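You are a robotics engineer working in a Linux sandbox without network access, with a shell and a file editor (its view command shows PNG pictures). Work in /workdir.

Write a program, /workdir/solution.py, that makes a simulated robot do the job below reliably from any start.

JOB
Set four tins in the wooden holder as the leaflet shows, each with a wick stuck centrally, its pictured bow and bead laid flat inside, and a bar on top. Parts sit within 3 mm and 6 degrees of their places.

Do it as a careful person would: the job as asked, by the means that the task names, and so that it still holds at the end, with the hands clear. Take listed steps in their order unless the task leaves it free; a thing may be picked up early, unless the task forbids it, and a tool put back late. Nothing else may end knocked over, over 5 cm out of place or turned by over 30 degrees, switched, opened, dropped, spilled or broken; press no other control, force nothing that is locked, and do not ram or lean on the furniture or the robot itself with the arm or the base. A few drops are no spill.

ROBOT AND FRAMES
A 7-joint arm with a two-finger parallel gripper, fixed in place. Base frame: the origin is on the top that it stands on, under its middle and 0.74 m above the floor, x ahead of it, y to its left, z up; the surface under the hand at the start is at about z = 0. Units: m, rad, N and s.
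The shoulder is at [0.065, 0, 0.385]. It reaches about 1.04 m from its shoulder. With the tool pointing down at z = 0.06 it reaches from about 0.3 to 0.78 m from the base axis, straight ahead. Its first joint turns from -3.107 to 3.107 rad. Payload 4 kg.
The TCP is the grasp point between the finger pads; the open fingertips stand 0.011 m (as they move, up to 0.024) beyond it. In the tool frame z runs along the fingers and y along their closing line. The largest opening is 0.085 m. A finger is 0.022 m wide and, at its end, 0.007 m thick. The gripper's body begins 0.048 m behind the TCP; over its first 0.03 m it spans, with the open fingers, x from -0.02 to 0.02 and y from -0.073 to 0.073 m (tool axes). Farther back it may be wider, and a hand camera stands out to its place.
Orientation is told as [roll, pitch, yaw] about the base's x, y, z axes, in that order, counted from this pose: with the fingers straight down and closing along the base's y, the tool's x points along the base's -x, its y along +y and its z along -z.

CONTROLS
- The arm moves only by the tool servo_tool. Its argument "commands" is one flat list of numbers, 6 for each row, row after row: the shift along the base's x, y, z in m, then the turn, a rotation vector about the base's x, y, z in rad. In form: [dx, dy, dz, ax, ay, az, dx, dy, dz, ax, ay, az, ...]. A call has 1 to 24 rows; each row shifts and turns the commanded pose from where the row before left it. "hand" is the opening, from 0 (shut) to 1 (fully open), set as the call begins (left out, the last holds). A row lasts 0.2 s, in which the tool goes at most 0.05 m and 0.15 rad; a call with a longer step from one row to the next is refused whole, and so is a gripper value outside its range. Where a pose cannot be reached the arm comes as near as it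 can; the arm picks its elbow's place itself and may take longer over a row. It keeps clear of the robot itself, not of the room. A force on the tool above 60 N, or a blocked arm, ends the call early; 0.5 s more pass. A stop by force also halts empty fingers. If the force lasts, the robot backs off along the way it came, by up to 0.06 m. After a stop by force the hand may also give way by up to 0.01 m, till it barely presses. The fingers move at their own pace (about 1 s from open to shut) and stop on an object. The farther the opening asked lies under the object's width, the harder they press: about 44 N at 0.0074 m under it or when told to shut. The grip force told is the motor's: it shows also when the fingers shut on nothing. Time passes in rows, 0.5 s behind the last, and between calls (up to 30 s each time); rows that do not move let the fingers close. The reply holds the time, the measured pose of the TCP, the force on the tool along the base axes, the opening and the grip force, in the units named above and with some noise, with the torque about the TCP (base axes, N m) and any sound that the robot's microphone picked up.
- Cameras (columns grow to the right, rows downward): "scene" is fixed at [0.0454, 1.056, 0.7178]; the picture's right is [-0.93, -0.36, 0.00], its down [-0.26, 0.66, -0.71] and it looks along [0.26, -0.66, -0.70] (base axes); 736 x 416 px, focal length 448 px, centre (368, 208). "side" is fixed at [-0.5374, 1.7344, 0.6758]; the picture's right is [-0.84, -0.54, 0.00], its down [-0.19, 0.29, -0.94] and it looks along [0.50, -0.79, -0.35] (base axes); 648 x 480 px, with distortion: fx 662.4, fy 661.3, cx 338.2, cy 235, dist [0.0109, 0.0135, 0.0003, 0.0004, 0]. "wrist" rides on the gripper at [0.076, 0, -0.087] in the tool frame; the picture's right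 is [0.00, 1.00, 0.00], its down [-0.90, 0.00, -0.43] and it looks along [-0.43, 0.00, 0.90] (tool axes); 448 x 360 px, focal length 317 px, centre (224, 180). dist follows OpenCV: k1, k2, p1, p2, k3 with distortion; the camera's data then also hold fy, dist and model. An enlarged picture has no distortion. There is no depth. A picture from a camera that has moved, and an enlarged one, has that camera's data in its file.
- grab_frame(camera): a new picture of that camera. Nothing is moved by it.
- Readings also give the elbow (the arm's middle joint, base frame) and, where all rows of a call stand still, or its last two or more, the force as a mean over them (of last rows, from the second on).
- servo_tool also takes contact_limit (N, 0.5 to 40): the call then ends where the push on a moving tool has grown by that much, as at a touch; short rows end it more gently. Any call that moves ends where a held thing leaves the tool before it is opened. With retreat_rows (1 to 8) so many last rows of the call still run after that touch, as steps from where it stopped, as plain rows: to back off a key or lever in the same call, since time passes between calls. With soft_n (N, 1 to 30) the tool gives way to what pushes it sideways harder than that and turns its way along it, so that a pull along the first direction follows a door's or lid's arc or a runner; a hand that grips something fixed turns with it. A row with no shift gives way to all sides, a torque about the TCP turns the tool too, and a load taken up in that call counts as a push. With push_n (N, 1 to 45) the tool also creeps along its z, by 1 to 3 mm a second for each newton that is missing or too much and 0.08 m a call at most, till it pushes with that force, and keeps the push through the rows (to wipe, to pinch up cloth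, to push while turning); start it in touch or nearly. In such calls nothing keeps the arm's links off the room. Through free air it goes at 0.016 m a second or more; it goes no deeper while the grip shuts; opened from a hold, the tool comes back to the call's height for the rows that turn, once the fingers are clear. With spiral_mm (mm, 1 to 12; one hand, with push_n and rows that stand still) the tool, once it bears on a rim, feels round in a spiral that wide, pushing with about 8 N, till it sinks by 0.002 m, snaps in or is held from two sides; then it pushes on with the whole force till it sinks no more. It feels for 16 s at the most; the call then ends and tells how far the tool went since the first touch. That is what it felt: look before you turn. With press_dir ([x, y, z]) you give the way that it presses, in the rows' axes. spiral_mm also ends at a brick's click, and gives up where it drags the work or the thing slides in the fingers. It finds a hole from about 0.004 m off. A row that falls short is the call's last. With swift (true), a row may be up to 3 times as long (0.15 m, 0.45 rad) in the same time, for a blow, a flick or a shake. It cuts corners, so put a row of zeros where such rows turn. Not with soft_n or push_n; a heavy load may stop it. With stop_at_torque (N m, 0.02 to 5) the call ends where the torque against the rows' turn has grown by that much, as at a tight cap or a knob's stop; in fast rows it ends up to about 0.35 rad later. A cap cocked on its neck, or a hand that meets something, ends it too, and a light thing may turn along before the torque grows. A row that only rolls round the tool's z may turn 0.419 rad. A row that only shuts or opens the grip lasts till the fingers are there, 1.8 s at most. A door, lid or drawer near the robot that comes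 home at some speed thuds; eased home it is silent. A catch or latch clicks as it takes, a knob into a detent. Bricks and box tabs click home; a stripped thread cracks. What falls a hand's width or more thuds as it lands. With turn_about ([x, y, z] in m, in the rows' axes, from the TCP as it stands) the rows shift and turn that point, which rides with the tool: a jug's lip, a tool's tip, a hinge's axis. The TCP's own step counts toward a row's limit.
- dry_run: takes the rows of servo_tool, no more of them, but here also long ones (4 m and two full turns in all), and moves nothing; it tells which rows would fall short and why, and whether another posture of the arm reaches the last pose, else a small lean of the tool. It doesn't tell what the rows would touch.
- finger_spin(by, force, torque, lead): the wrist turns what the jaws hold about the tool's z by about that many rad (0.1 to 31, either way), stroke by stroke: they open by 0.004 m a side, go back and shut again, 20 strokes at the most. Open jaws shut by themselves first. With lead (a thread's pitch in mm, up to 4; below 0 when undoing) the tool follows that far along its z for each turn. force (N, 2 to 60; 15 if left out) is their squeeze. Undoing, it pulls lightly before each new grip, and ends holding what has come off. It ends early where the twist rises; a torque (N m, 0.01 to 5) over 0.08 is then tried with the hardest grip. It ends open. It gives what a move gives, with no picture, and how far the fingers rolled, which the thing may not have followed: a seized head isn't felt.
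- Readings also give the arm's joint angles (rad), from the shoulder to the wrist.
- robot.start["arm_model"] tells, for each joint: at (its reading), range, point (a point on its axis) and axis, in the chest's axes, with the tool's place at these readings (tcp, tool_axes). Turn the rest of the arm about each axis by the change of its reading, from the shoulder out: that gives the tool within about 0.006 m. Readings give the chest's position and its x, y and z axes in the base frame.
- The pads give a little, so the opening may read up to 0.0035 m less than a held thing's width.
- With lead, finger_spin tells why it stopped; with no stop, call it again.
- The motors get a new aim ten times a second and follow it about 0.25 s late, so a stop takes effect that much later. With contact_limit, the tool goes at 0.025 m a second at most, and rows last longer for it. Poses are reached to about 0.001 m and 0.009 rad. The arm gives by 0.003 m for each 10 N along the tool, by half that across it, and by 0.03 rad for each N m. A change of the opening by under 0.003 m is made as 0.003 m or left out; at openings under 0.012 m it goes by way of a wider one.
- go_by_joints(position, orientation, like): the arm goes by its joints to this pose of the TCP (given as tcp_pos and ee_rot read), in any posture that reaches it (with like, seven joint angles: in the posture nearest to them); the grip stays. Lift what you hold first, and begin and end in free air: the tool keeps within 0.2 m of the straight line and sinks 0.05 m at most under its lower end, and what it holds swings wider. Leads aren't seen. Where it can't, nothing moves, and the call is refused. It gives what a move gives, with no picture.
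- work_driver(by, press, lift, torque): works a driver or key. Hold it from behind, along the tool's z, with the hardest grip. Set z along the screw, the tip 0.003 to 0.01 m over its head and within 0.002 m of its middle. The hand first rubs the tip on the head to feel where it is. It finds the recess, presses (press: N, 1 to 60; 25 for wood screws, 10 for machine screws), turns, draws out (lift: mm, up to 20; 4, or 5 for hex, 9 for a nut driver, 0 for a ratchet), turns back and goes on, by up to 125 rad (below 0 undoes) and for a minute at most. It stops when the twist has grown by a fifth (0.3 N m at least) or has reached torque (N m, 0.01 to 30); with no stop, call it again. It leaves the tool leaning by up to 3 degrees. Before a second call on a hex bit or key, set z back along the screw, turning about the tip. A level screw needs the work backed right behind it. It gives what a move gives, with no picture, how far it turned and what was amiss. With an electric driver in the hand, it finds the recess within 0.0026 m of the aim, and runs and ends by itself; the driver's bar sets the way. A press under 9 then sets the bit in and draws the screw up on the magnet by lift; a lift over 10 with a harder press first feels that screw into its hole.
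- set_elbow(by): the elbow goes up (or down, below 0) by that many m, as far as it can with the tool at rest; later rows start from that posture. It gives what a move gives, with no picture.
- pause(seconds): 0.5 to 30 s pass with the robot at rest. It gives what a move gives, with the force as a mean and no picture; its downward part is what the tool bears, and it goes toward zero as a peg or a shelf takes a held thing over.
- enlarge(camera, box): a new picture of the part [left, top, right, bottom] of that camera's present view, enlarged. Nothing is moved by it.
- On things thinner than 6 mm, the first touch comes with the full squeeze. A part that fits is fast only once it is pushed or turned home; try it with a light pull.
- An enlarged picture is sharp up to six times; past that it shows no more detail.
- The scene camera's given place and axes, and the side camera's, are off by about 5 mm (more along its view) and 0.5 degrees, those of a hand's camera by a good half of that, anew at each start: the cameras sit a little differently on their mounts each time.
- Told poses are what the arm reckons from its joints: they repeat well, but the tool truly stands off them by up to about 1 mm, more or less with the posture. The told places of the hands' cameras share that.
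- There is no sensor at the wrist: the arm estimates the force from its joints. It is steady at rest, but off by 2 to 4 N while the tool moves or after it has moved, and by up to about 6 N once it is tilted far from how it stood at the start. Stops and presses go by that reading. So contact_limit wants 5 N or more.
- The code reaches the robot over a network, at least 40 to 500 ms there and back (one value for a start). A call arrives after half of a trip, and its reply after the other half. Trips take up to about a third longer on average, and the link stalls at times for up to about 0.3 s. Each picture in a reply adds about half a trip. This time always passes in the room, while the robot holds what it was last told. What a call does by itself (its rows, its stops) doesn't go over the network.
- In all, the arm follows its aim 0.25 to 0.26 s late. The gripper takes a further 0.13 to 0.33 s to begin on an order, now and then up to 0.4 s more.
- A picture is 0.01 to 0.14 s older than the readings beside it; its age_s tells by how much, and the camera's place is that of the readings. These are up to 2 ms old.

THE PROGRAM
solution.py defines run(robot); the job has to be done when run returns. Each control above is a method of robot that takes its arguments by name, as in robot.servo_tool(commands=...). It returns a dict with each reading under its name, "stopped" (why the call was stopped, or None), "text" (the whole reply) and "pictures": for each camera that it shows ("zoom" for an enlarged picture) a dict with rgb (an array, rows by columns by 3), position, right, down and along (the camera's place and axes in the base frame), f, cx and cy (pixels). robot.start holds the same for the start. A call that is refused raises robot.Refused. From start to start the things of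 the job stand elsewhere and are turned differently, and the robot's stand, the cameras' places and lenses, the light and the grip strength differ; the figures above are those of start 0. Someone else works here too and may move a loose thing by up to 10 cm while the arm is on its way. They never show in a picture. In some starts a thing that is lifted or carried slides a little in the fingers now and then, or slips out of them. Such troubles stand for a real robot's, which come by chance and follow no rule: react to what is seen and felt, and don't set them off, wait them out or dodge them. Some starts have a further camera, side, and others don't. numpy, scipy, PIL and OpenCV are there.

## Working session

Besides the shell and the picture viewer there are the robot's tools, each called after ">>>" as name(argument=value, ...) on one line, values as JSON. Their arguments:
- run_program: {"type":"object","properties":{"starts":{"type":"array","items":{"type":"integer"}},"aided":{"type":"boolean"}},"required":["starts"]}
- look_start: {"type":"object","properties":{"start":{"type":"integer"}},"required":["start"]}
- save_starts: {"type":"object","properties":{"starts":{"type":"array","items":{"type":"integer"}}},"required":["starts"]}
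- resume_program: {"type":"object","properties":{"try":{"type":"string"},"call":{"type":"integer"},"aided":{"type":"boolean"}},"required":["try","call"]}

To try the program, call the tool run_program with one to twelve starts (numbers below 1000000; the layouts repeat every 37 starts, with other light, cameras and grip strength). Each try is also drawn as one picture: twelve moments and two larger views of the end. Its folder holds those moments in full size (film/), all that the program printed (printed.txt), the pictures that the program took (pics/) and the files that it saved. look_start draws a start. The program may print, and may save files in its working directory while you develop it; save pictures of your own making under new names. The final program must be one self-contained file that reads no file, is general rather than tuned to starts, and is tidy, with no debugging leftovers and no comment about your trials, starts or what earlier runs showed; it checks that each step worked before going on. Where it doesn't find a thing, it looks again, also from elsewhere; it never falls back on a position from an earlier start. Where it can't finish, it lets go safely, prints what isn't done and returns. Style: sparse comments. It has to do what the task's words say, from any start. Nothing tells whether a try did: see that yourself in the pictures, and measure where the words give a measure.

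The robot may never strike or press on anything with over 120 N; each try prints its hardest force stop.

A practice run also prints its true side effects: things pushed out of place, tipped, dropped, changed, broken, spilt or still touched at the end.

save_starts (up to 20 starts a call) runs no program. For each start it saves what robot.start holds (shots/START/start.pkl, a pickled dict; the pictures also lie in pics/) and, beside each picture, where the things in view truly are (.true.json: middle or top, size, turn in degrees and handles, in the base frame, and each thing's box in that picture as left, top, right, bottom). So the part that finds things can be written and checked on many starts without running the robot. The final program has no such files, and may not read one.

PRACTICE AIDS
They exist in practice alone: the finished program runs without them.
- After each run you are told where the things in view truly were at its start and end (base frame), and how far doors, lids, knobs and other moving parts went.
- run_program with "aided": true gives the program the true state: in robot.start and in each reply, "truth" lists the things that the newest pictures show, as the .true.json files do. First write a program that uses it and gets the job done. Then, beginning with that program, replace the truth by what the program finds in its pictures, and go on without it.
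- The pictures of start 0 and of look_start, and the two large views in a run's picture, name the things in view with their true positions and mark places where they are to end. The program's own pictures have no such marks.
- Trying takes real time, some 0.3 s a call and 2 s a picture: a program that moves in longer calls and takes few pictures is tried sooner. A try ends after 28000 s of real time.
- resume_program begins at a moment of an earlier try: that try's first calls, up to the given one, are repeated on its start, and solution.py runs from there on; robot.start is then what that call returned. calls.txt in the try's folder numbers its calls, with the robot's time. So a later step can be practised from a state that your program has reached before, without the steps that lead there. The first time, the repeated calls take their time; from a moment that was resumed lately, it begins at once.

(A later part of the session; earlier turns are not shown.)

```bash
cd /workdir && ls && wc -l src/*.py && cat src/a_head.py src/b_hand.py
```

```text
an1.py
an2.py
base.py
build.sh
cl
e0.npy
ed.py
exp
last
lg
lib.py
mk4.sh
off.py
pics
res.sh
runs
shots
solution.py
src
src_031
src_bak_042
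src_bak_065
src_bak_071
start0
t1.py
t2.py
t7.py
t_b.py
t_b4.py
t_bore.py
t_bore2.py
t_tin.py
t_tin2.py
t_w.py
t_wall.py
tl.py
tools.py
tr
turn_bars4.pkl
vv.py
   109 src/a_head.py
   232 src/b_hand.py
   180 src/c_view.py
   574 src/d_find.py
   199 src/e_world.py
   163 src/f_grips.py
   896 src/g_job.py
     9 src/z_run.py
  2362 total
"""Sets four candle tins in their holder, each with a wick, a bow, a bead and a bar."""
import itertools
from collections import Counter
from dataclasses import dataclass, field, replace
from functools import cached_property, partial

import cv2
import numpy as np
from scipy import ndimage
from scipy.optimize import least_squares, minimize
from scipy.spatial import cKDTree
from scipy.spatial.transform import Rotation

UP = np.array([0.0, 0.0, 1.0])

# Sizes in metres. The holder's x runs from a label to its pocket, its y along the bars.
HOLDER_LOW, HOLDER_HIGH, HOLDER_TOP = np.array([-0.099, -0.0885]), np.array([0.0885, 0.0885]), 0.014
POCKETS = np.array([[-0.046, 0.043], [0.046, 0.043], [0.046, -0.043], [-0.046, -0.043]])
POCKET_R, POCKET_FLOOR = 0.026, 0.006
LABELS, LABEL_HALF = POCKETS + [-0.041, 0.0], np.array([0.0076, 0.024])
DISCS, SYMBOLS = LABELS + [0.0, -0.0134], LABELS + [0.0, 0.0091]
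TIN_R, TIN_FOOT_R, TIN_H, TIN_FLOOR, FLOOR_R = 0.029, 0.023, 0.026, 0.002, 0.0221
WICK_H, TAB_R, STEM_R = 0.054, 0.0075, 0.00115
BAR_HALF, BAR_H = np.array([0.038, 0.007]), 0.011
BEAD_R, BEAD_MID, BEAD_H, BORE_R = 0.0074, 0.007, 0.014, 0.0009
BOW_HALF, BOW_H = np.array([0.0065, 0.0115]), 0.008


class Trouble(Exception):
    """A step did not work out."""


def unit(angle):
    return np.array([np.cos(angle), np.sin(angle), 0.0])


def normal(v):
    return v / (np.linalg.norm(v, axis=-1, keepdims=True) + 1e-12)


def wrap(angle):
    return (angle + np.pi) % (2 * np.pi) - np.pi


def heading(v):
    return np.arctan2(v[1], v[0])


def turn(rotvec):
    return Rotation.from_rotvec(rotvec).as_matrix()


def at_height(p, z):
    return np.array([p[0], p[1], z])


def apart(a, b):
    return float(np.hypot(a[0] - b[0], a[1] - b[1]))


def ring(radius, z, n=36):
    a = np.arange(n) * 2 * np.pi / n
    return np.column_stack([radius * np.cos(a), radius * np.sin(a), np.full(n, z)])


def corners(low, high):
    return np.array(list(itertools.product(*zip(low, high))), float)


def lattice(low, high, step):
    axes = [np.linspace(a, b, int(np.ceil((b - a) / step)) + 1) for a, b in zip(low, high)]
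    return np.stack(np.meshgrid(*axes), -1).reshape(-1, len(axes))


@dataclass
class Frame:
    """A place and a heading on the bench."""
    origin: np.ndarray
    yaw: float = 0.0

    def out(self, local, z=0.0):
        local = np.asarray(local, float)
        return (at_height(self.origin, z) + local[..., :1] * unit(self.yaw)
                + local[..., 1:2] * unit(self.yaw + np.pi / 2))

    def into(self, points):
        d = np.asarray(points)[..., :2] - self.origin[:2]
        return np.stack([d @ unit(self.yaw)[:2], d @ unit(self.yaw + np.pi / 2)[:2]], -1)


class Grid:
    """A square raster about the origin of a frame; columns follow its x and rows its y."""

    def __init__(self, frame, half, step):
        self.frame, self.step, self.mid = frame, step, int(round(half / step))
        axis = np.arange(-self.mid, self.mid + 1) * step
        self.local = np.stack(np.meshgrid(axis, axis), -1)
        self.shape = self.local.shape[:2]

    def points(self, z):
        return self.frame.out(self.local, z)

    def place(self, col, row, z=0.0):
        return self.frame.out((np.array([col, row]) - self.mid) * self.step, z)

    def cell(self, points):
        return self.frame.into(points) / self.step + self.mid


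# ---------------------------------------------------------------- the hand and the arm

CAMERA_AT, CAMERA_TILT = np.array([0.076, 0.0, -0.0857]), 0.445
CAMERA_AXES = np.array([[0, 1, 0], [-np.cos(CAMERA_TILT), 0, -np.sin(CAMERA_TILT)],
                        [-np.sin(CAMERA_TILT), 0, np.cos(CAMERA_TILT)]])
SHOULDER, WRIST_TO_TCP, WRIST_R = np.array([0.06, 0.0, 0.385]), 0.3095, 0.065
FULL_GAP, PAD_HALF = 0.085, 0.011


@dataclass
class Pose:
    """The TCP and the tool's axes (columns: camera side, closing line, fingers)."""
    p: np.ndarray
    axes: np.ndarray

    def out(self, local):
        return self.p + np.asarray(local) @ self.axes.T

    def into(self, points):
        return (np.asarray(points) - self.p) @ self.axes

    def moved(self, shift):
        return Pose(self.p + shift, self.axes)

    def above(self, z):
        return self.moved(max(0.0, z - self.p[2]) * UP)

    def backed(self, distance):
        return self.moved(-distance * self.axes[:, 2])

    @property
    def wrist(self):
        return self.p - WRIST_TO_TCP * self.axes[:, 2] - SHOULDER

    @property
    def tilt(self):
        axis = np.cross(UP, -self.axes[:, 2])
        return axis / max(np.linalg.norm(axis), 1e-9) * np.arccos(np.clip(-self.axes[2, 2], -1, 1))

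    @property
    def twist(self):
        """How far the camera is turned from pointing away from the robot."""
        return wrap(heading(turn(-self.tilt) @ self.axes[:, 0]) - heading(self.wrist))


def tool_axes(side, lean=0.0, toward=0.0):
    """The camera to the heading `side`, the top of the hand leaning to the heading `toward`."""
    upright = np.column_stack([unit(side), unit(side - np.pi / 2), -UP])
    return turn(lean * np.cross(UP, unit(toward))) @ upright


def tip_reach(gap):
    """How far the fingertips stand beyond the TCP."""
    return np.sqrt(0.0575 ** 2 - (gap / 2 - 0.0055) ** 2) - 0.033


def finger_boxes(gap):
    tip, y = tip_reach(gap), gap / 2
    one = [((-PAD_HALF, y, tip - 0.04), (PAD_HALF, y + 0.0075, tip)),
           ((-0.008, y, tip - 0.03), (0.008, y + 0.0135, tip - 0.008)),
           ((-0.0195, 0.9 * y, tip - 0.06), (0.0195, y + 0.03, tip - 0.032))]
    other = [((low[0], -high[1], low[2]), (high[0], -low[1], high[2])) for low, high in one]
    return one + other


def body_boxes(gap):
    half = 0.058 + 0.18 * gap
    return [((-0.022, -half, -0.085), (0.022, half, -0.045)),
            ((-0.046, -0.046, -0.35), (0.046, 0.046, -0.07)),
            ((0.03, -0.025, -0.125), (0.105, 0.025, -0.068)),
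            ((0.03, -0.047, -0.21), (0.085, 0.047, -0.15)),
            ((-0.065, -0.025, -0.135), (-0.03, 0.025, -0.078))]


def lowest(pose, boxes):
    return min(pose.out(corners(low, high))[:, 2].min() for low, high in boxes)


def camera_pose(target, distance, side, slant):
    """The pose from which the camera looks at a target; with slant 0 it looks straight down."""
    axes = tool_axes(side, CAMERA_TILT + slant, side + np.pi)
    return Pose(target - axes @ (distance * CAMERA_AXES[2] + CAMERA_AT), axes)


def arm_slopes(pose):
    """How far the upper arm and the forearm lean from upright, with the elbow up."""
    upper, fore, span = 0.4207, 0.3144, np.linalg.norm(pose.wrist)
    at_shoulder, at_wrist = (np.arccos(np.clip((a ** 2 + span ** 2 - b ** 2) / (2 * a * span), -1, 1))
                             for a, b in ((upper, fore), (fore, upper)))
    return np.arccos(pose.wrist[2] / span) + np.array([-at_shoulder, at_wrist])


def wrist_bend(pose):
    """The fingers' direction along the forearm, below it and beside it."""
    slope, out = arm_slopes(pose)[1], unit(heading(pose.wrist))
    forearm, beside = np.sin(slope) * out + np.cos(slope) * UP, np.cross(UP, out)
    return np.array([forearm, np.cross(beside, forearm), beside]) @ pose.axes[:, 2]


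def within_reach(pose):
    wrist = pose.wrist
    return (np.linalg.norm(wrist) < 0.725 and np.hypot(*wrist[:2]) > 0.252 and abs(pose.twist) < 2.75
            and wrist_bend(pose)[0] > np.cos(1.95))


def sweep(start, twist, goal, steps=1):
    """Poses from start to goal that go round the robot and spare the last joint its stop, so many to a row."""
    a, b = start.wrist, goal.wrist
    swing = wrap(heading(b) - heading(a))
    size = max(np.linalg.norm(goal.p - start.p) / 0.035, np.linalg.norm(b - a) / 0.04, abs(swing) / 0.1,
               np.hypot(goal.twist - twist + swing, np.linalg.norm(goal.tilt - start.tilt)) / 0.12)
    poses = []
    for s in np.linspace(0, 1, steps * (int(size) + 1) + 1)[1:]:
        bearing = heading(a) + s * swing
        axes = turn(start.tilt + s * (goal.tilt - start.tilt)) @ tool_axes(bearing + twist + s * (goal.twist - twist))
        out = (1 - s) * np.hypot(*a[:2]) + s * np.hypot(*b[:2])
        p = SHOULDER + out * unit(bearing) + WRIST_TO_TCP * axes[:, 2]
        poses.append(Pose(at_height(p, start.p[2] + s * (goal.p[2] - start.p[2])), axes))
    return poses


def line(start, goal, step=0.03):
    spin = Rotation.from_matrix(goal.axes @ start.axes.T).as_rotvec()
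    n = int(max(np.linalg.norm(goal.p - start.p) / step, np.linalg.norm(spin) / 0.12)) + 1
    return [Pose(start.p + (goal.p - start.p) * k / n, turn(spin * k / n) @ start.axes) for k in range(1, n + 1)]


def rows_of(start, poses):
    rows = []
    for a, b in zip([start] + poses, poses):
        for c in line(a, b, 0.048):
            rows.append([*(c.p - a.p), *Rotation.from_matrix(c.axes @ a.axes.T).as_rotvec()])
            a = c
    return rows


class Arm:
    def __init__(self, robot):
        self.robot, self.level = robot, 0.0
        self.note(robot.start)

    def note(self, reply):
        self.reply, self.gap = reply, reply["finger_gap"]
        axes = Rotation.from_euler("xyz", reply["ee_rot"]).as_matrix() @ np.diag([-1.0, 1.0, -1.0])
        self.pose = Pose(np.array(reply["tcp_pos"]) - self.level * UP, axes)
        self.force = np.array(reply["wrist_force"], float)
        return reply["stopped"]

    @property
    def twist(self):
        q = self.reply["joint angles"]
        wound = q[6] + q[4] * np.cos(q[5])
        return wound + wrap(self.pose.twist - wound)

    def send(self, rows, **options):
        """Runs the rows, as far as the arm can follow them; tells why they were stopped, or None."""
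        for batch in (np.array(rows[k:k + 24], float) for k in range(0, len(rows), 24)):
            goal = self.pose.p + batch[:, :3].sum(0)
            stopped = self.note(self.robot.servo_tool(commands=batch.ravel().tolist(), **options))
            if stopped or np.linalg.norm(goal - self.pose.p) > 0.02:
                return stopped
        return None

    def at(self, goal, distance, angle):
        return np.linalg.norm(self.pose.p - goal.p) < distance and np.linalg.norm(self.pose.axes - goal.axes) < 1.41 * angle

    def follow(self, poses, **options):
        return self.send(rows_of(self.pose, poses) + [[0.0] * 6], **options)

    def shift(self, by, step=0.02, **options):
        n = int(np.linalg.norm(by) / step) + 1
        return self.send([[*(np.asarray(by) / n), 0.0, 0.0, 0.0]] * n, **options)

    def rest(self, rows=2):
        return self.send([[0.0] * 6] * rows)

    def open_to(self, gap):
        return self.send([[0.0] * 6], hand=float(np.clip(gap / FULL_GAP, 0, 1)))

    def settle(self, goal):
        """Works off what is left between the TCP and its goal."""
        for _ in range(3):
            miss = goal.p - self.pose.p
            if np.linalg.norm(miss) < 0.0007:
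                break
            stopped = self.shift(0.5 * miss)
            if stopped:
                return stopped
        return None

    def glide(self, goal, way):
        """Closes in on a goal along a level way, never turning back: a joint that reverses jumps a little."""
        for most in (0.0004, 0.002, 0.002, 0.002, 0.002):
            left = (goal.p - self.pose.p) @ way
            stopped = left > 0.00012 and self.shift(min(0.9 * left, most) * way)
            if stopped or left <= 0.00012:
                return stopped
        return None

    def wound(self, roll=1.3):
        """Whether the upper arm or the forearm has rolled over, so that joints come near their stops."""
        q = self.reply["joint angles"]
        return q[1] < 0 or abs(q[2]) > roll or abs(q[4]) > 1.9

    def unwind(self):
        """Rolls the arm back into its plain posture; the tool swings out a little and returns to its pose."""
        (upper, fore), (along, below, _) = arm_slopes(self.pose), wrist_bend(self.pose)
        like = [heading(self.pose.wrist), upper, 0.0, fore - upper, 0.0, np.arctan2(below, along), wrap(self.twist)]
        try:
            return self.note(self.robot.go_by_joints(position=list(self.reply["tcp_pos"]), orientation=list(self.reply["ee_rot"]),
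                                                     like=[float(x) for x in like]))
        except self.robot.Refused:
            return None

    def raise_elbow(self):
        aside = (np.array(self.reply["elbow"]) - SHOULDER) @ unit(heading(self.pose.wrist) + np.pi / 2)
        if abs(aside) > 0.1:
            try:
                self.note(self.robot.set_elbow(by=0.1))
            except self.robot.Refused:
                pass

    def can_follow(self, poses):
        keep = sorted(set(np.linspace(0, len(poses) - 1, 12).round().astype(int)))
        poses = [self.pose] + [poses[k] for k in keep]
        rows = [[*(b.p - a.p), *Rotation.from_matrix(b.axes @ a.axes.T).as_rotvec()] for a, b in zip(poses, poses[1:])]
        try:
            return "fall short" not in self.robot.dry_run(commands=[float(x) for row in rows for x in row])["text"]
        except self.robot.Refused:
            return False
```

```bash
cd /workdir && sed -n 1,420p src/g_job.py
```

```text
# ---------------------------------------------------------------- the job

# The places along the holder's x, from the middle of a pocket. A bow lies flat only when it is clear of the
# wick's tab, so the wick and the bow each give way by a part of what is allowed.
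PLACE = {"tin": 0.0, "wick": 0.0, "bow": 0.00935, "bead": -0.0126, "bar": 0.0}
WICK_OUT, BOW_DROP, BOW_OUTMOST, BOW_CLEAR, BEAD_CLEAR = -0.0018, 0.0104, 0.0117, 0.0132, 0.0117
BAR_SEAT = TIN_H - 0.002
GOOD_FIT = {"tin": 0.55, "wick": 0.45, "bow": 0.55, "bead": 0.55, "bar": 0.4}


class Slid(Trouble):
    """The part is still held, but no longer as it was taken."""


class Gone(Trouble):
    """A part that was put in its place is not to be seen there."""

    def __init__(self, part):
        super().__init__(f"the {part.kind} is not in its place")
        self.part = part


class Job:
    def __init__(self, robot):
        self.robot, self.arm = robot, Arm(robot)
        self.mount = np.zeros(7)
        self.holder = self.world = None
        self.done = {kind: [None] * 4 for kind in ("tin", "wick", "bow", "bead", "bar")}
        self.play = np.zeros((4, 3))  # how far each tin stands off the middle of its pocket
        self.held = self.grip = None
        self.ghosts, self.surveys = [], 0
        self.fetched, self.unchecked, self.setbacks = {}, set(), Counter()

    # ---- looking

    def picture(self):
        return View(self.robot.grab_frame(camera="wrist")["pictures"]["wrist"], self.arm.gap).mounted(self.mount)

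    def enlarged(self, box):
        return self.robot.enlarge(camera="wrist", box=[int(round(x)) for x in box])["pictures"]["zoom"]

    def sharp_picture(self):
        h, w = self.robot.start["pictures"]["wrist"]["rgb"].shape[:2]
        tiles = [[self.enlarged([x, y, x + w / 2, y + h / 2]) for x in (0, w / 2)] for y in (0, h / 2)]
        return View(stitch(tiles), self.arm.gap).mounted(self.mount)

    def close_up(self, point, half):
        lens = self.robot.start["pictures"]["wrist"]
        size = np.array(lens["rgb"].shape[1::-1], float)
        d = CAMERA_AXES @ (self.arm.pose.into(point) - CAMERA_AT) - self.mount[:3]
        reach = size / 2 * np.clip(2 * lens["f"] * half / d[2] / size[1], 1 / 6, 1)
        middle = np.clip([lens["cx"], lens["cy"]] + lens["f"] * d[:2] / d[2], reach, size - reach)
        return View(self.enlarged([*(middle - reach), *(middle + reach)]), self.arm.gap).mounted(self.mount)

    def refit(self, part, views, **options):
        if part.kind == "wick":
            return fit_wick(views, part, **options)
        if part.kind in ("bow", "bead"):
            return fit_trinket(views, part, self.world.palette, self.world.of("wick"))
        if part.kind == "bar":
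            return fit_bar(views, part) if part.flat else self.world.grounded(fit_loose_bar(views, part))
        return fit_tin(views, part)

    def look_at(self, part, **options):
        """The part as the hand's camera shows it from where the hand is."""
        view = self.close_up(part.middle, {"tin": 0.038, "wick": 0.034, "bar": 0.046}.get(part.kind, 0.02))
        if self.held and self.held.kind != part.kind:
            view.hide(hull_points(self.in_hand()))
        if part.kind == "wick":
            options = {"lift": 0.0003, "held": self.held is not None, **options}
        return self.refit(part, [view], **options)

    def go_look(self, point, slants, unlike=()):
        """Takes the camera to the handiest place over a point; gives the level part of its line of sight."""
        clearance, options = self.world.obstacles(), []
        for (rank, slant), side in itertools.product(enumerate(np.radians(slants)), all_round()):
            pose, way = camera_pose(point, 0.205, side, slant), np.sin(slant) * unit(side)
            if within_reach(pose):
                likeness = sum(3 * ramp(np.linalg.norm(way - other), 0.55, 0.1) for other in unlike)
                options.append((strain(pose) + 0.15 * abs(pose.twist - self.arm.twist) + 0.2 * rank + likeness, pose, way))
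        for _, pose, way in sorted(options, key=lambda option: option[0]):
            if clearance(pose, self.arm.gap) > 0.012:
                self.travel(pose)
                return way
        raise Trouble("there is no place to look from")

    def look_round(self, point, half, count=2):
        """Close-ups of a place from several sides."""
        views, ways = [], []
        for _ in range(count):
            ways.append(self.go_look(point, (-25, 25, -15, 15, 0), ways))
            views.append(self.close_up(point, half))
        return views

    def inspect(self, k):
        """Looks straight down at pocket k and measures what is in it against its label."""
        holder, tin, label = self.world.holder, self.done["tin"][k], self.world.holder.out(LABELS[k], HOLDER_TOP)
        self.arm.open_to(FULL_GAP)
        self.go_look(self.world.pocket(k) - 0.003 * unit(holder.yaw) * bool(self.done["bow"][k]), (0,))
        view = self.close_up(label, 0.036)
        pixel = find_label(view, holder, k)
        if pixel is None:
            raise Trouble("a label is not where it was")
        off, view = view.ray_to(pixel, HOLDER_TOP) - label, self.close_up(tin.middle, 0.034)
        for kind in ("bar", "tin", "wick", "bow", "bead"):
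            part, covered = self.done[kind][k] or self.stray(kind, k), self.done["bar"][k] is not None
            if not part or (covered and kind == "wick"):
                continue
            seen = self.measure(replace(part, foot=part.foot + off), self.close_up(part.middle, 0.05) if kind == "bar" else view, tin)
            if seen.score < GOOD_FIT[kind]:
                if part.placed and not (covered and kind in ("bow", "bead")):
                    raise Gone(part)
                part.flat = False
                continue
            if not part.placed:
                self.world.parts = [p for p in self.world.parts if p.kind != kind or apart(p.foot, seen.foot) > 0.012] + [part]
                part.placed, self.done[kind][k] = True, part
            shift = at_height(seen.foot - off - part.foot, 0.0)
            for rider in [p for p in self.contents(k) if p.kind != "bar"] if part is tin else [part]:
                rider.foot = rider.foot + shift
            part.yaw, part.score, part.flat = seen.yaw, seen.score, seen.flat
            if kind == "bar":
                view.hide(hull_points(seen))
        self.play[k] = tin.foot - self.world.pocket(k)

    def stray(self, kind, k):
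        """A part that was lost sight of on its way to or from pocket k, as it would lie there."""
        part = self.fetched.get((kind, k))
        if not part or part in self.world.parts or kind == "wick" or not self.done["wick"][k]:
            return None
        return replace(part, foot=self.aim(kind, k), yaw=self.world.holder.yaw + np.pi / 2 * (kind == "bar"), placed=False)

    def measure(self, part, view, tin):
        """A part of a pocket, from above; a bow or a bead is searched for all over the tin."""
        if part.kind == "wick":
            return fit_tip(view, part)
        seen = self.refit(part, [view])
        if seen.score < 0.75 and part.kind in ("bow", "bead"):
            seen = max(seen, self.refit(spot_near(view, tin.foot, FLOOR_R, part, self.world.palette), [view]), key=lambda fit: fit.score)
        return replace(seen, flat=part.kind != "bead" or sees_through(view, seen))

    def overview(self, holder):
        """Pictures of the bench round the holder from well above everything; each call takes others."""
        arm, views = self.arm, []
        arm.open_to(FULL_GAP)
        self.check(arm.shift(max(0.0, 0.31 - arm.pose.p[2]) * UP, 0.04))
        stand = np.vstack([shell(*STAND, 0.02), shell(*POLE, 0.02)])
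        frame = Frame(holder.origin, holder.yaw + 0.3 * np.sin(2.0 * self.surveys))
        for row, y in enumerate((-0.32, -0.16, 0.0, 0.16, 0.31)):
            for x in (0.19, 0.0, -0.19)[::1 - 2 * (row % 2)]:
                options = []
                for side, slant in itertools.product(all_round(), np.radians([0, 10, -10, 20, -20, 30, -30])):
                    pose = camera_pose(frame.out([x, y]), 0.41 / np.cos(slant), side, slant)
                    pose = pose.moved(max(0.0, 0.285 - lowest(pose, body_boxes(arm.gap) + finger_boxes(arm.gap))) * UP)
                    over_bench = min(apart(pose.wrist + SHOULDER, p) for p in np.linspace(SHOULDER, holder.origin, 5)) < 0.3
                    if within_reach(pose) and over_bench and apart(pose.p, holder.origin) < 0.42:
                        habit = 0.15 * abs(pose.twist - 0.8 * np.sin(2.5 * self.surveys)) + 0.1 * abs(pose.twist - arm.twist)
                        options.append((4 * abs(slant) + habit + ramp(arm_slopes(pose)[0], 0.22, 0.08), pose))
                for _, pose in sorted(options, key=lambda option: option[0]):
                    path = sweep(arm.pose, arm.twist, pose)
                    if all(box_gap(p.into(stand), body_boxes(arm.gap)) > 0.03 for p in path[len(path) // 3:]):
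                        arm.follow(path)
                        arm.raise_elbow()
                        if arm.wound(0.9):
                            arm.unwind()
                        arm.rest(1)
                        views.append(self.sharp_picture())
                        break
        self.surveys += 1
        return views

    def find_the_holder(self):
        arm, picture = self.arm, self.robot.start["pictures"]["scene"]
        for swing in (0.4, -0.8, 0.0):
            holder, score = find_holder(View(picture), SHOULDER, 0.8, 0.004, np.radians(np.arange(0, 360, 4)))
            if score > 0.72:
                return holder
            self.check(arm.shift(max(0.0, 0.33 - arm.pose.p[2]) * UP, 0.04))
            aside = carried(arm.pose, Part("", SHOULDER), SHOULDER, swing)
            self.check(arm.follow(line(arm.pose, aside)))
            picture = self.robot.grab_frame(camera="scene")["pictures"]["scene"]
        raise Trouble("the holder was not found")

    def first_look(self):
        """Finds the holder and calibrates the hand's camera on its labels; gives the pictures of the bench."""
        holder = self.find_the_holder()
        for retries in (2, 1, 0):
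            views = self.overview(holder)
            matches = [find_holder(view, holder.origin, 0.04, 0.0015, holder.yaw + np.radians(quarter + np.arange(-6, 6.1, 1.5)))
                       for view in showing(views, holder.origin)[:3] for quarter in (0, 90, 180, 270)]
            holder = max([(holder, 0.0)] + matches, key=lambda match: match[1])[0]
            try:
                self.apply(*calibrate(views, holder), views)
                return views
            except Trouble:
                if not retries:
                    raise

    def get_bearings(self):
        """Maps the bench, with the calibration refined from near the holder."""
        views = self.first_look()
        self.world = World(views, self.holder)
        near, clearance = [], self.world.obstacles()
        for twist, slant, distance, aside in ((0, 0, 0.27, 0), (1.3, -0.35, 0.3, 0.03), (2.4, -0.05, 0.25, 0),
                                              (1.2, 0.1, 0.36, -0.09), (0, -0.45, 0.3, 0), (-1.2, 0.1, 0.33, 0.09),
                                              (-2.4, -0.27, 0.28, 0), (-1.4, 0, 0.24, 0)):
            side = heading(self.holder.origin - SHOULDER) + twist
            pose = camera_pose(Frame(self.holder.origin, side).out([-0.02, aside], HOLDER_TOP), distance, side, slant)
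            if within_reach(pose) and clearance(pose, FULL_GAP) > 0.02:
                self.travel(pose)
                near.append(self.picture())
        self.apply(*calibrate(views + near, self.holder), views)
        self.world.holder = self.holder
        self.world.map(views)
        self.take_stock(views)

    def apply(self, mount, holder, views):
        self.mount, self.holder, self.arm.level = mount, holder, mount[6]
        self.arm.note(self.arm.reply)
        for view in views:
            view.mounted(mount)

    def look_again(self):
        """Maps the bench anew. What is not where it was may have fallen there, any side up."""
        world, views = self.world, self.overview(self.holder)
        upright = [part for part in world.parts if part.flat]
        world.map(views)
        self.take_stock(views)
        for part in world.parts:
            if part.kind in ("bow", "bead", "bar") and not part.placed:
                part.flat = part.flat and any(other.kind == part.kind and apart(other.foot, part.foot) < 0.002 for other in upright)

    def take_stock(self, views):
        """Lists anew all the parts that are not in their places."""
        world = self.world
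        world.parts = [part for part in world.parts if part.placed]
        area, palette = world.area, world.palette

        def fitted(spots):
            spots = [replace(p, foot=at_height(p.foot, world.floor(p.foot))) for p in spots if not world.cluttered(p.foot)]
            return [self.refit(p, showing(views, p.foot + 0.01 * UP)[:4]) for p in spots[:150]]

        def keep(found, most=4):
            for part in sorted(found, key=lambda part: -part.score):
                others = world.of(part.kind)
                known, disproved = (sum(apart(part.middle, other.middle) < 0.009 for other in group) for group in (others, self.ghosts))
                if part.score > GOOD_FIT[part.kind] and len(others) < most and not known and disproved < 2:
                    world.parts.append(part)

        keep(fitted(spot_tins(views, area, palette)))
        keep(fitted(spot_bars(views, area, palette, world.holder)))
        if len(world.of("wick")) < 4:
            keep([world.grounded(wick) for wick in fitted(spot_standing_wicks(views, area, palette)) if wick.score > 0.55])
        if len(world.of("wick")) < 4:
            keep([fit_lying_wick(showing(views, wick.middle)[:4], wick)
                  for wick in spot_lying_wicks(views, area, palette) if not world.cluttered(wick.middle)])
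        keep(fitted(spot_trinkets(views, area, palette, world.holder)), most=12)

    # ---- moving

    def check(self, stopped):
        if stopped:
            raise Trouble(f"the arm was stopped: {stopped}")

    def load(self):
        if self.held is None:
            return []
        local = self.grip.pose.into(np.vstack([body_points(self.held), self.held.foot]))
        return [(local.min(0), local.max(0))]

    def fly(self, goal):
        """Goes to a pose no higher than the things on the way demand."""
        arm, load, clearance = self.arm, self.load(), self.world.obstacles([self.held], berth=0.008)
        for height in np.arange(min(arm.pose.p[2], goal.p[2], 0.33), 0.34, 0.012):
            up, over = arm.pose.above(height), goal.above(height)
            if all(clearance(pose, arm.gap, load) > 0.007 and lowest(pose, finger_boxes(arm.gap) + load) > 0.012
                   for steps in (1, 3) for pose in sweep(up, arm.twist, over, steps)):
                break
        self.check(arm.follow(line(arm.pose, up) + [up] + sweep(up, arm.twist, over) + [over] + line(over, goal)))
        arm.raise_elbow()

    def travel(self, goal):
        arm, bearing = self.arm, heading(self.world.holder.origin - SHOULDER)
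        for _ in range(3):
            if arm.wound():
                self.fly(Pose(at_height(SHOULDER + 0.37 * unit(bearing), 0.2), tool_axes(bearing + np.clip(arm.twist, -2.5, 2.5))))
                self.check(arm.unwind())
            self.fly(goal)
            if arm.at(goal, 0.06, 0.3) and not arm.at(goal, 0.002, 0.015):
                self.check(arm.follow(line(arm.pose, goal)))
            if arm.at(goal, 0.005, 0.05) and not arm.wound():
                break
        if not arm.at(goal, 0.005, 0.05):
            raise Trouble("the arm did not reach its pose")

    def approach(self, goal, way, last=0.008):
        """Goes along `way` to `last` before a pose and lines up with it there."""
        before = goal.moved(-last * way)
        self.check(self.arm.follow(line(self.arm.pose, before, 0.015)))
        self.check(self.arm.settle(before))

    def close_in(self, goal):
        """Goes down beside a pose and then sideways into it, to be exact along the holder's x."""
        arm, way = self.arm, -unit(self.world.holder.yaw)
        self.check(arm.shift(at_height(goal.p - 0.0016 * way - arm.pose.p, 0.0)))
        self.approach(goal.moved(-0.0016 * way), -UP, 0.0)
        self.check(arm.glide(goal, way))

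    def feel(self, by):
        """Goes on gently; tells whether that ended at a touch. A true touch stops the hand twice, or holds it back."""
        arm, way = self.arm, by / np.linalg.norm(by)
        goal, touch = arm.pose.p + by, None
        while arm.shift(by, 0.003, contact_limit=5):
            if self.held and not self.holding():
                raise Trouble(f"the {self.held.kind} slipped out")
            left = (goal - arm.pose.p) @ way
            if left < 0.0015 or (touch is not None and touch - left < 0.001):
                return True
            by, touch = left * way, left
        left = (goal - arm.pose.p) @ way
        if left > 0.0016:
            self.check(arm.shift(-left * way))
        return left > 0.0016

    def holding(self):
        return abs(self.arm.gap - self.grip.width) < (0.0012 if self.grip.width < 0.01 else 0.0022)

    # ---- taking

    def aim(self, kind, k):
        """Where a part is to go in pocket k: halfway between what the pocket and what the tin ask for."""
        if kind == "tin":
            return self.world.pocket(k)
        tin = self.done["tin"][k]
        frame, floor = Frame(tin.foot - self.play[k] / 2, self.world.holder.yaw), tin.foot[2] + TIN_FLOOR
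        if kind == "wick":
            return frame.out([WICK_OUT, 0], floor)
        x, y = frame.into(self.done["wick"][k].foot)
        if kind == "bar":
            return frame.out([0.8 * x, y], tin.foot[2] + BAR_SEAT)
        if kind == "bead":
            return frame.out([min(x - BEAD_CLEAR, -0.012), frame.into(tin.foot)[1]], floor)
        return frame.out([min(x + BOW_CLEAR, BOW_OUTMOST), y / 2], floor)

    def places(self, part, grip, k):
        """How the part may end in pocket k, as (foot, yaw)."""
        yaws = {"tin": all_round(), "bow": [0.0], "bar": [np.pi / 2, -np.pi / 2],
                "wick": part.yaw - heading(grip.pose.axes[:, 0]) + np.array([np.pi / 2, -np.pi / 2]),
                "bead": [part.yaw - heading(grip.pose.p - part.foot)]}[part.kind]
        return [(self.aim(part.kind, k), self.world.holder.yaw + yaw) for yaw in yaws]

    def best_pose(self, part, grip, places, skip=()):
        """The easiest of the poses that bring the part to one of the places, with its cost and place."""
        clearance, best = self.world.obstacles([part, *skip]), (np.inf, None, None)
        poses = [(carried(grip.pose, part, *place), place) for place in places]
        for pose, place in sorted(poses, key=lambda option: strain(option[0])):
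            if strain(pose) < best[0] and within_reach(pose) and within_reach(pose.moved(0.06 * UP)):
                rises = (0.012, 0.03) if part.kind != "tin" and self.world.on_holder(place[0]) else (0, 0.025)
                cost = strain(pose) + risk(min(clearance(pose.moved(rise * UP), grip.wide) for rise in rises))
                best = min(best, (cost, pose, place), key=lambda option: option[0])
        return best

    def sight(self, k):
        """Looks at the tin of pocket k from where the hand is; what is in the tin goes with it."""
        tin = self.done["tin"][k]
        before = tin.foot
        self.update(tin, self.look_at(tin))
        for part in self.contents(k)[1:]:
            part.foot = part.foot + tin.foot - before
        return tin

    def contents(self, k):
        return [parts[k] for parts in self.done.values() if parts[k]]

    def plan(self, parts, k):
        """The part and grip that promise the safest way to pocket k; with k None, to anywhere."""
        options = [(grip.cost + strain(grip.pose) + (0 if grip.direct else 2), part, grip)
                   for part in parts for grip in GRIPS[part.kind](part, self.world)
                   if within_reach(grip.pose) and within_reach(grip.hover)]
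        clearances, rated = {part: self.world.obstacles([part]) for part in parts}, []
        for cost, part, grip in sorted(options, key=lambda option: option[0]):
            if len(rated) >= 4 and cost > sorted(option[0] for option in rated)[3]:
                break
            lifted = 0.004 * (part.lying and not grip.rights)
            cost += risk(min(clearances[part](grip.pose.backed(back), grip.wide) for back in (lifted, 0.02, 0.04, 0.065)))
            if grip.direct and k is not None:
                placing = self.best_pose(part, grip, self.places(part, grip, k), self.contents(k))[0]
                grip.direct = placing < 4
                cost += placing if grip.direct else 2
            rated.append((cost, part, grip))
        for cost, part, grip in sorted(rated, key=lambda option: option[0])[:12]:
            if cost < 14 and self.arm.can_follow(sweep(self.arm.pose, self.arm.twist, grip.hover)[::2] + [grip.hover, grip.pose]):
                return part, grip
        raise Trouble(f"there is no way to take a {parts[0].kind}")

    def update(self, part, seen):
        if seen.score < GOOD_FIT[part.kind]:
            self.ghosts.append(replace(part))
            raise Trouble(f"a {part.kind} is not where it was")
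        part.foot, part.yaw, part.axis, part.score, part.flat = seen.foot, seen.yaw, seen.axis, seen.score, seen.flat

    def take(self, parts, k):
        arm = self.arm
        part, grip = self.plan(parts, k)
        if part.lying:
            self.update(part, fit_lying_wick(self.look_round(part.middle, 0.06), part))
            part, grip = self.plan([part], k)
        for _ in range(3):
            arm.open_to(grip.wide)
            self.travel(grip.hover)
            if not part.flat and part.kind != "bead":
                break
            planned = replace(part)
            self.update(part, self.look_at(part))
            grip.pose = carried(grip.pose, planned, at_height(part.foot, planned.foot[2]), part.yaw)
            if apart(part.foot, planned.foot) < 0.003 and abs(wrap(part.yaw - planned.yaw)) < 0.12:
                break
            part, grip = self.plan([part], k)
        else:
            raise Trouble(f"a {part.kind} does not hold still")
```

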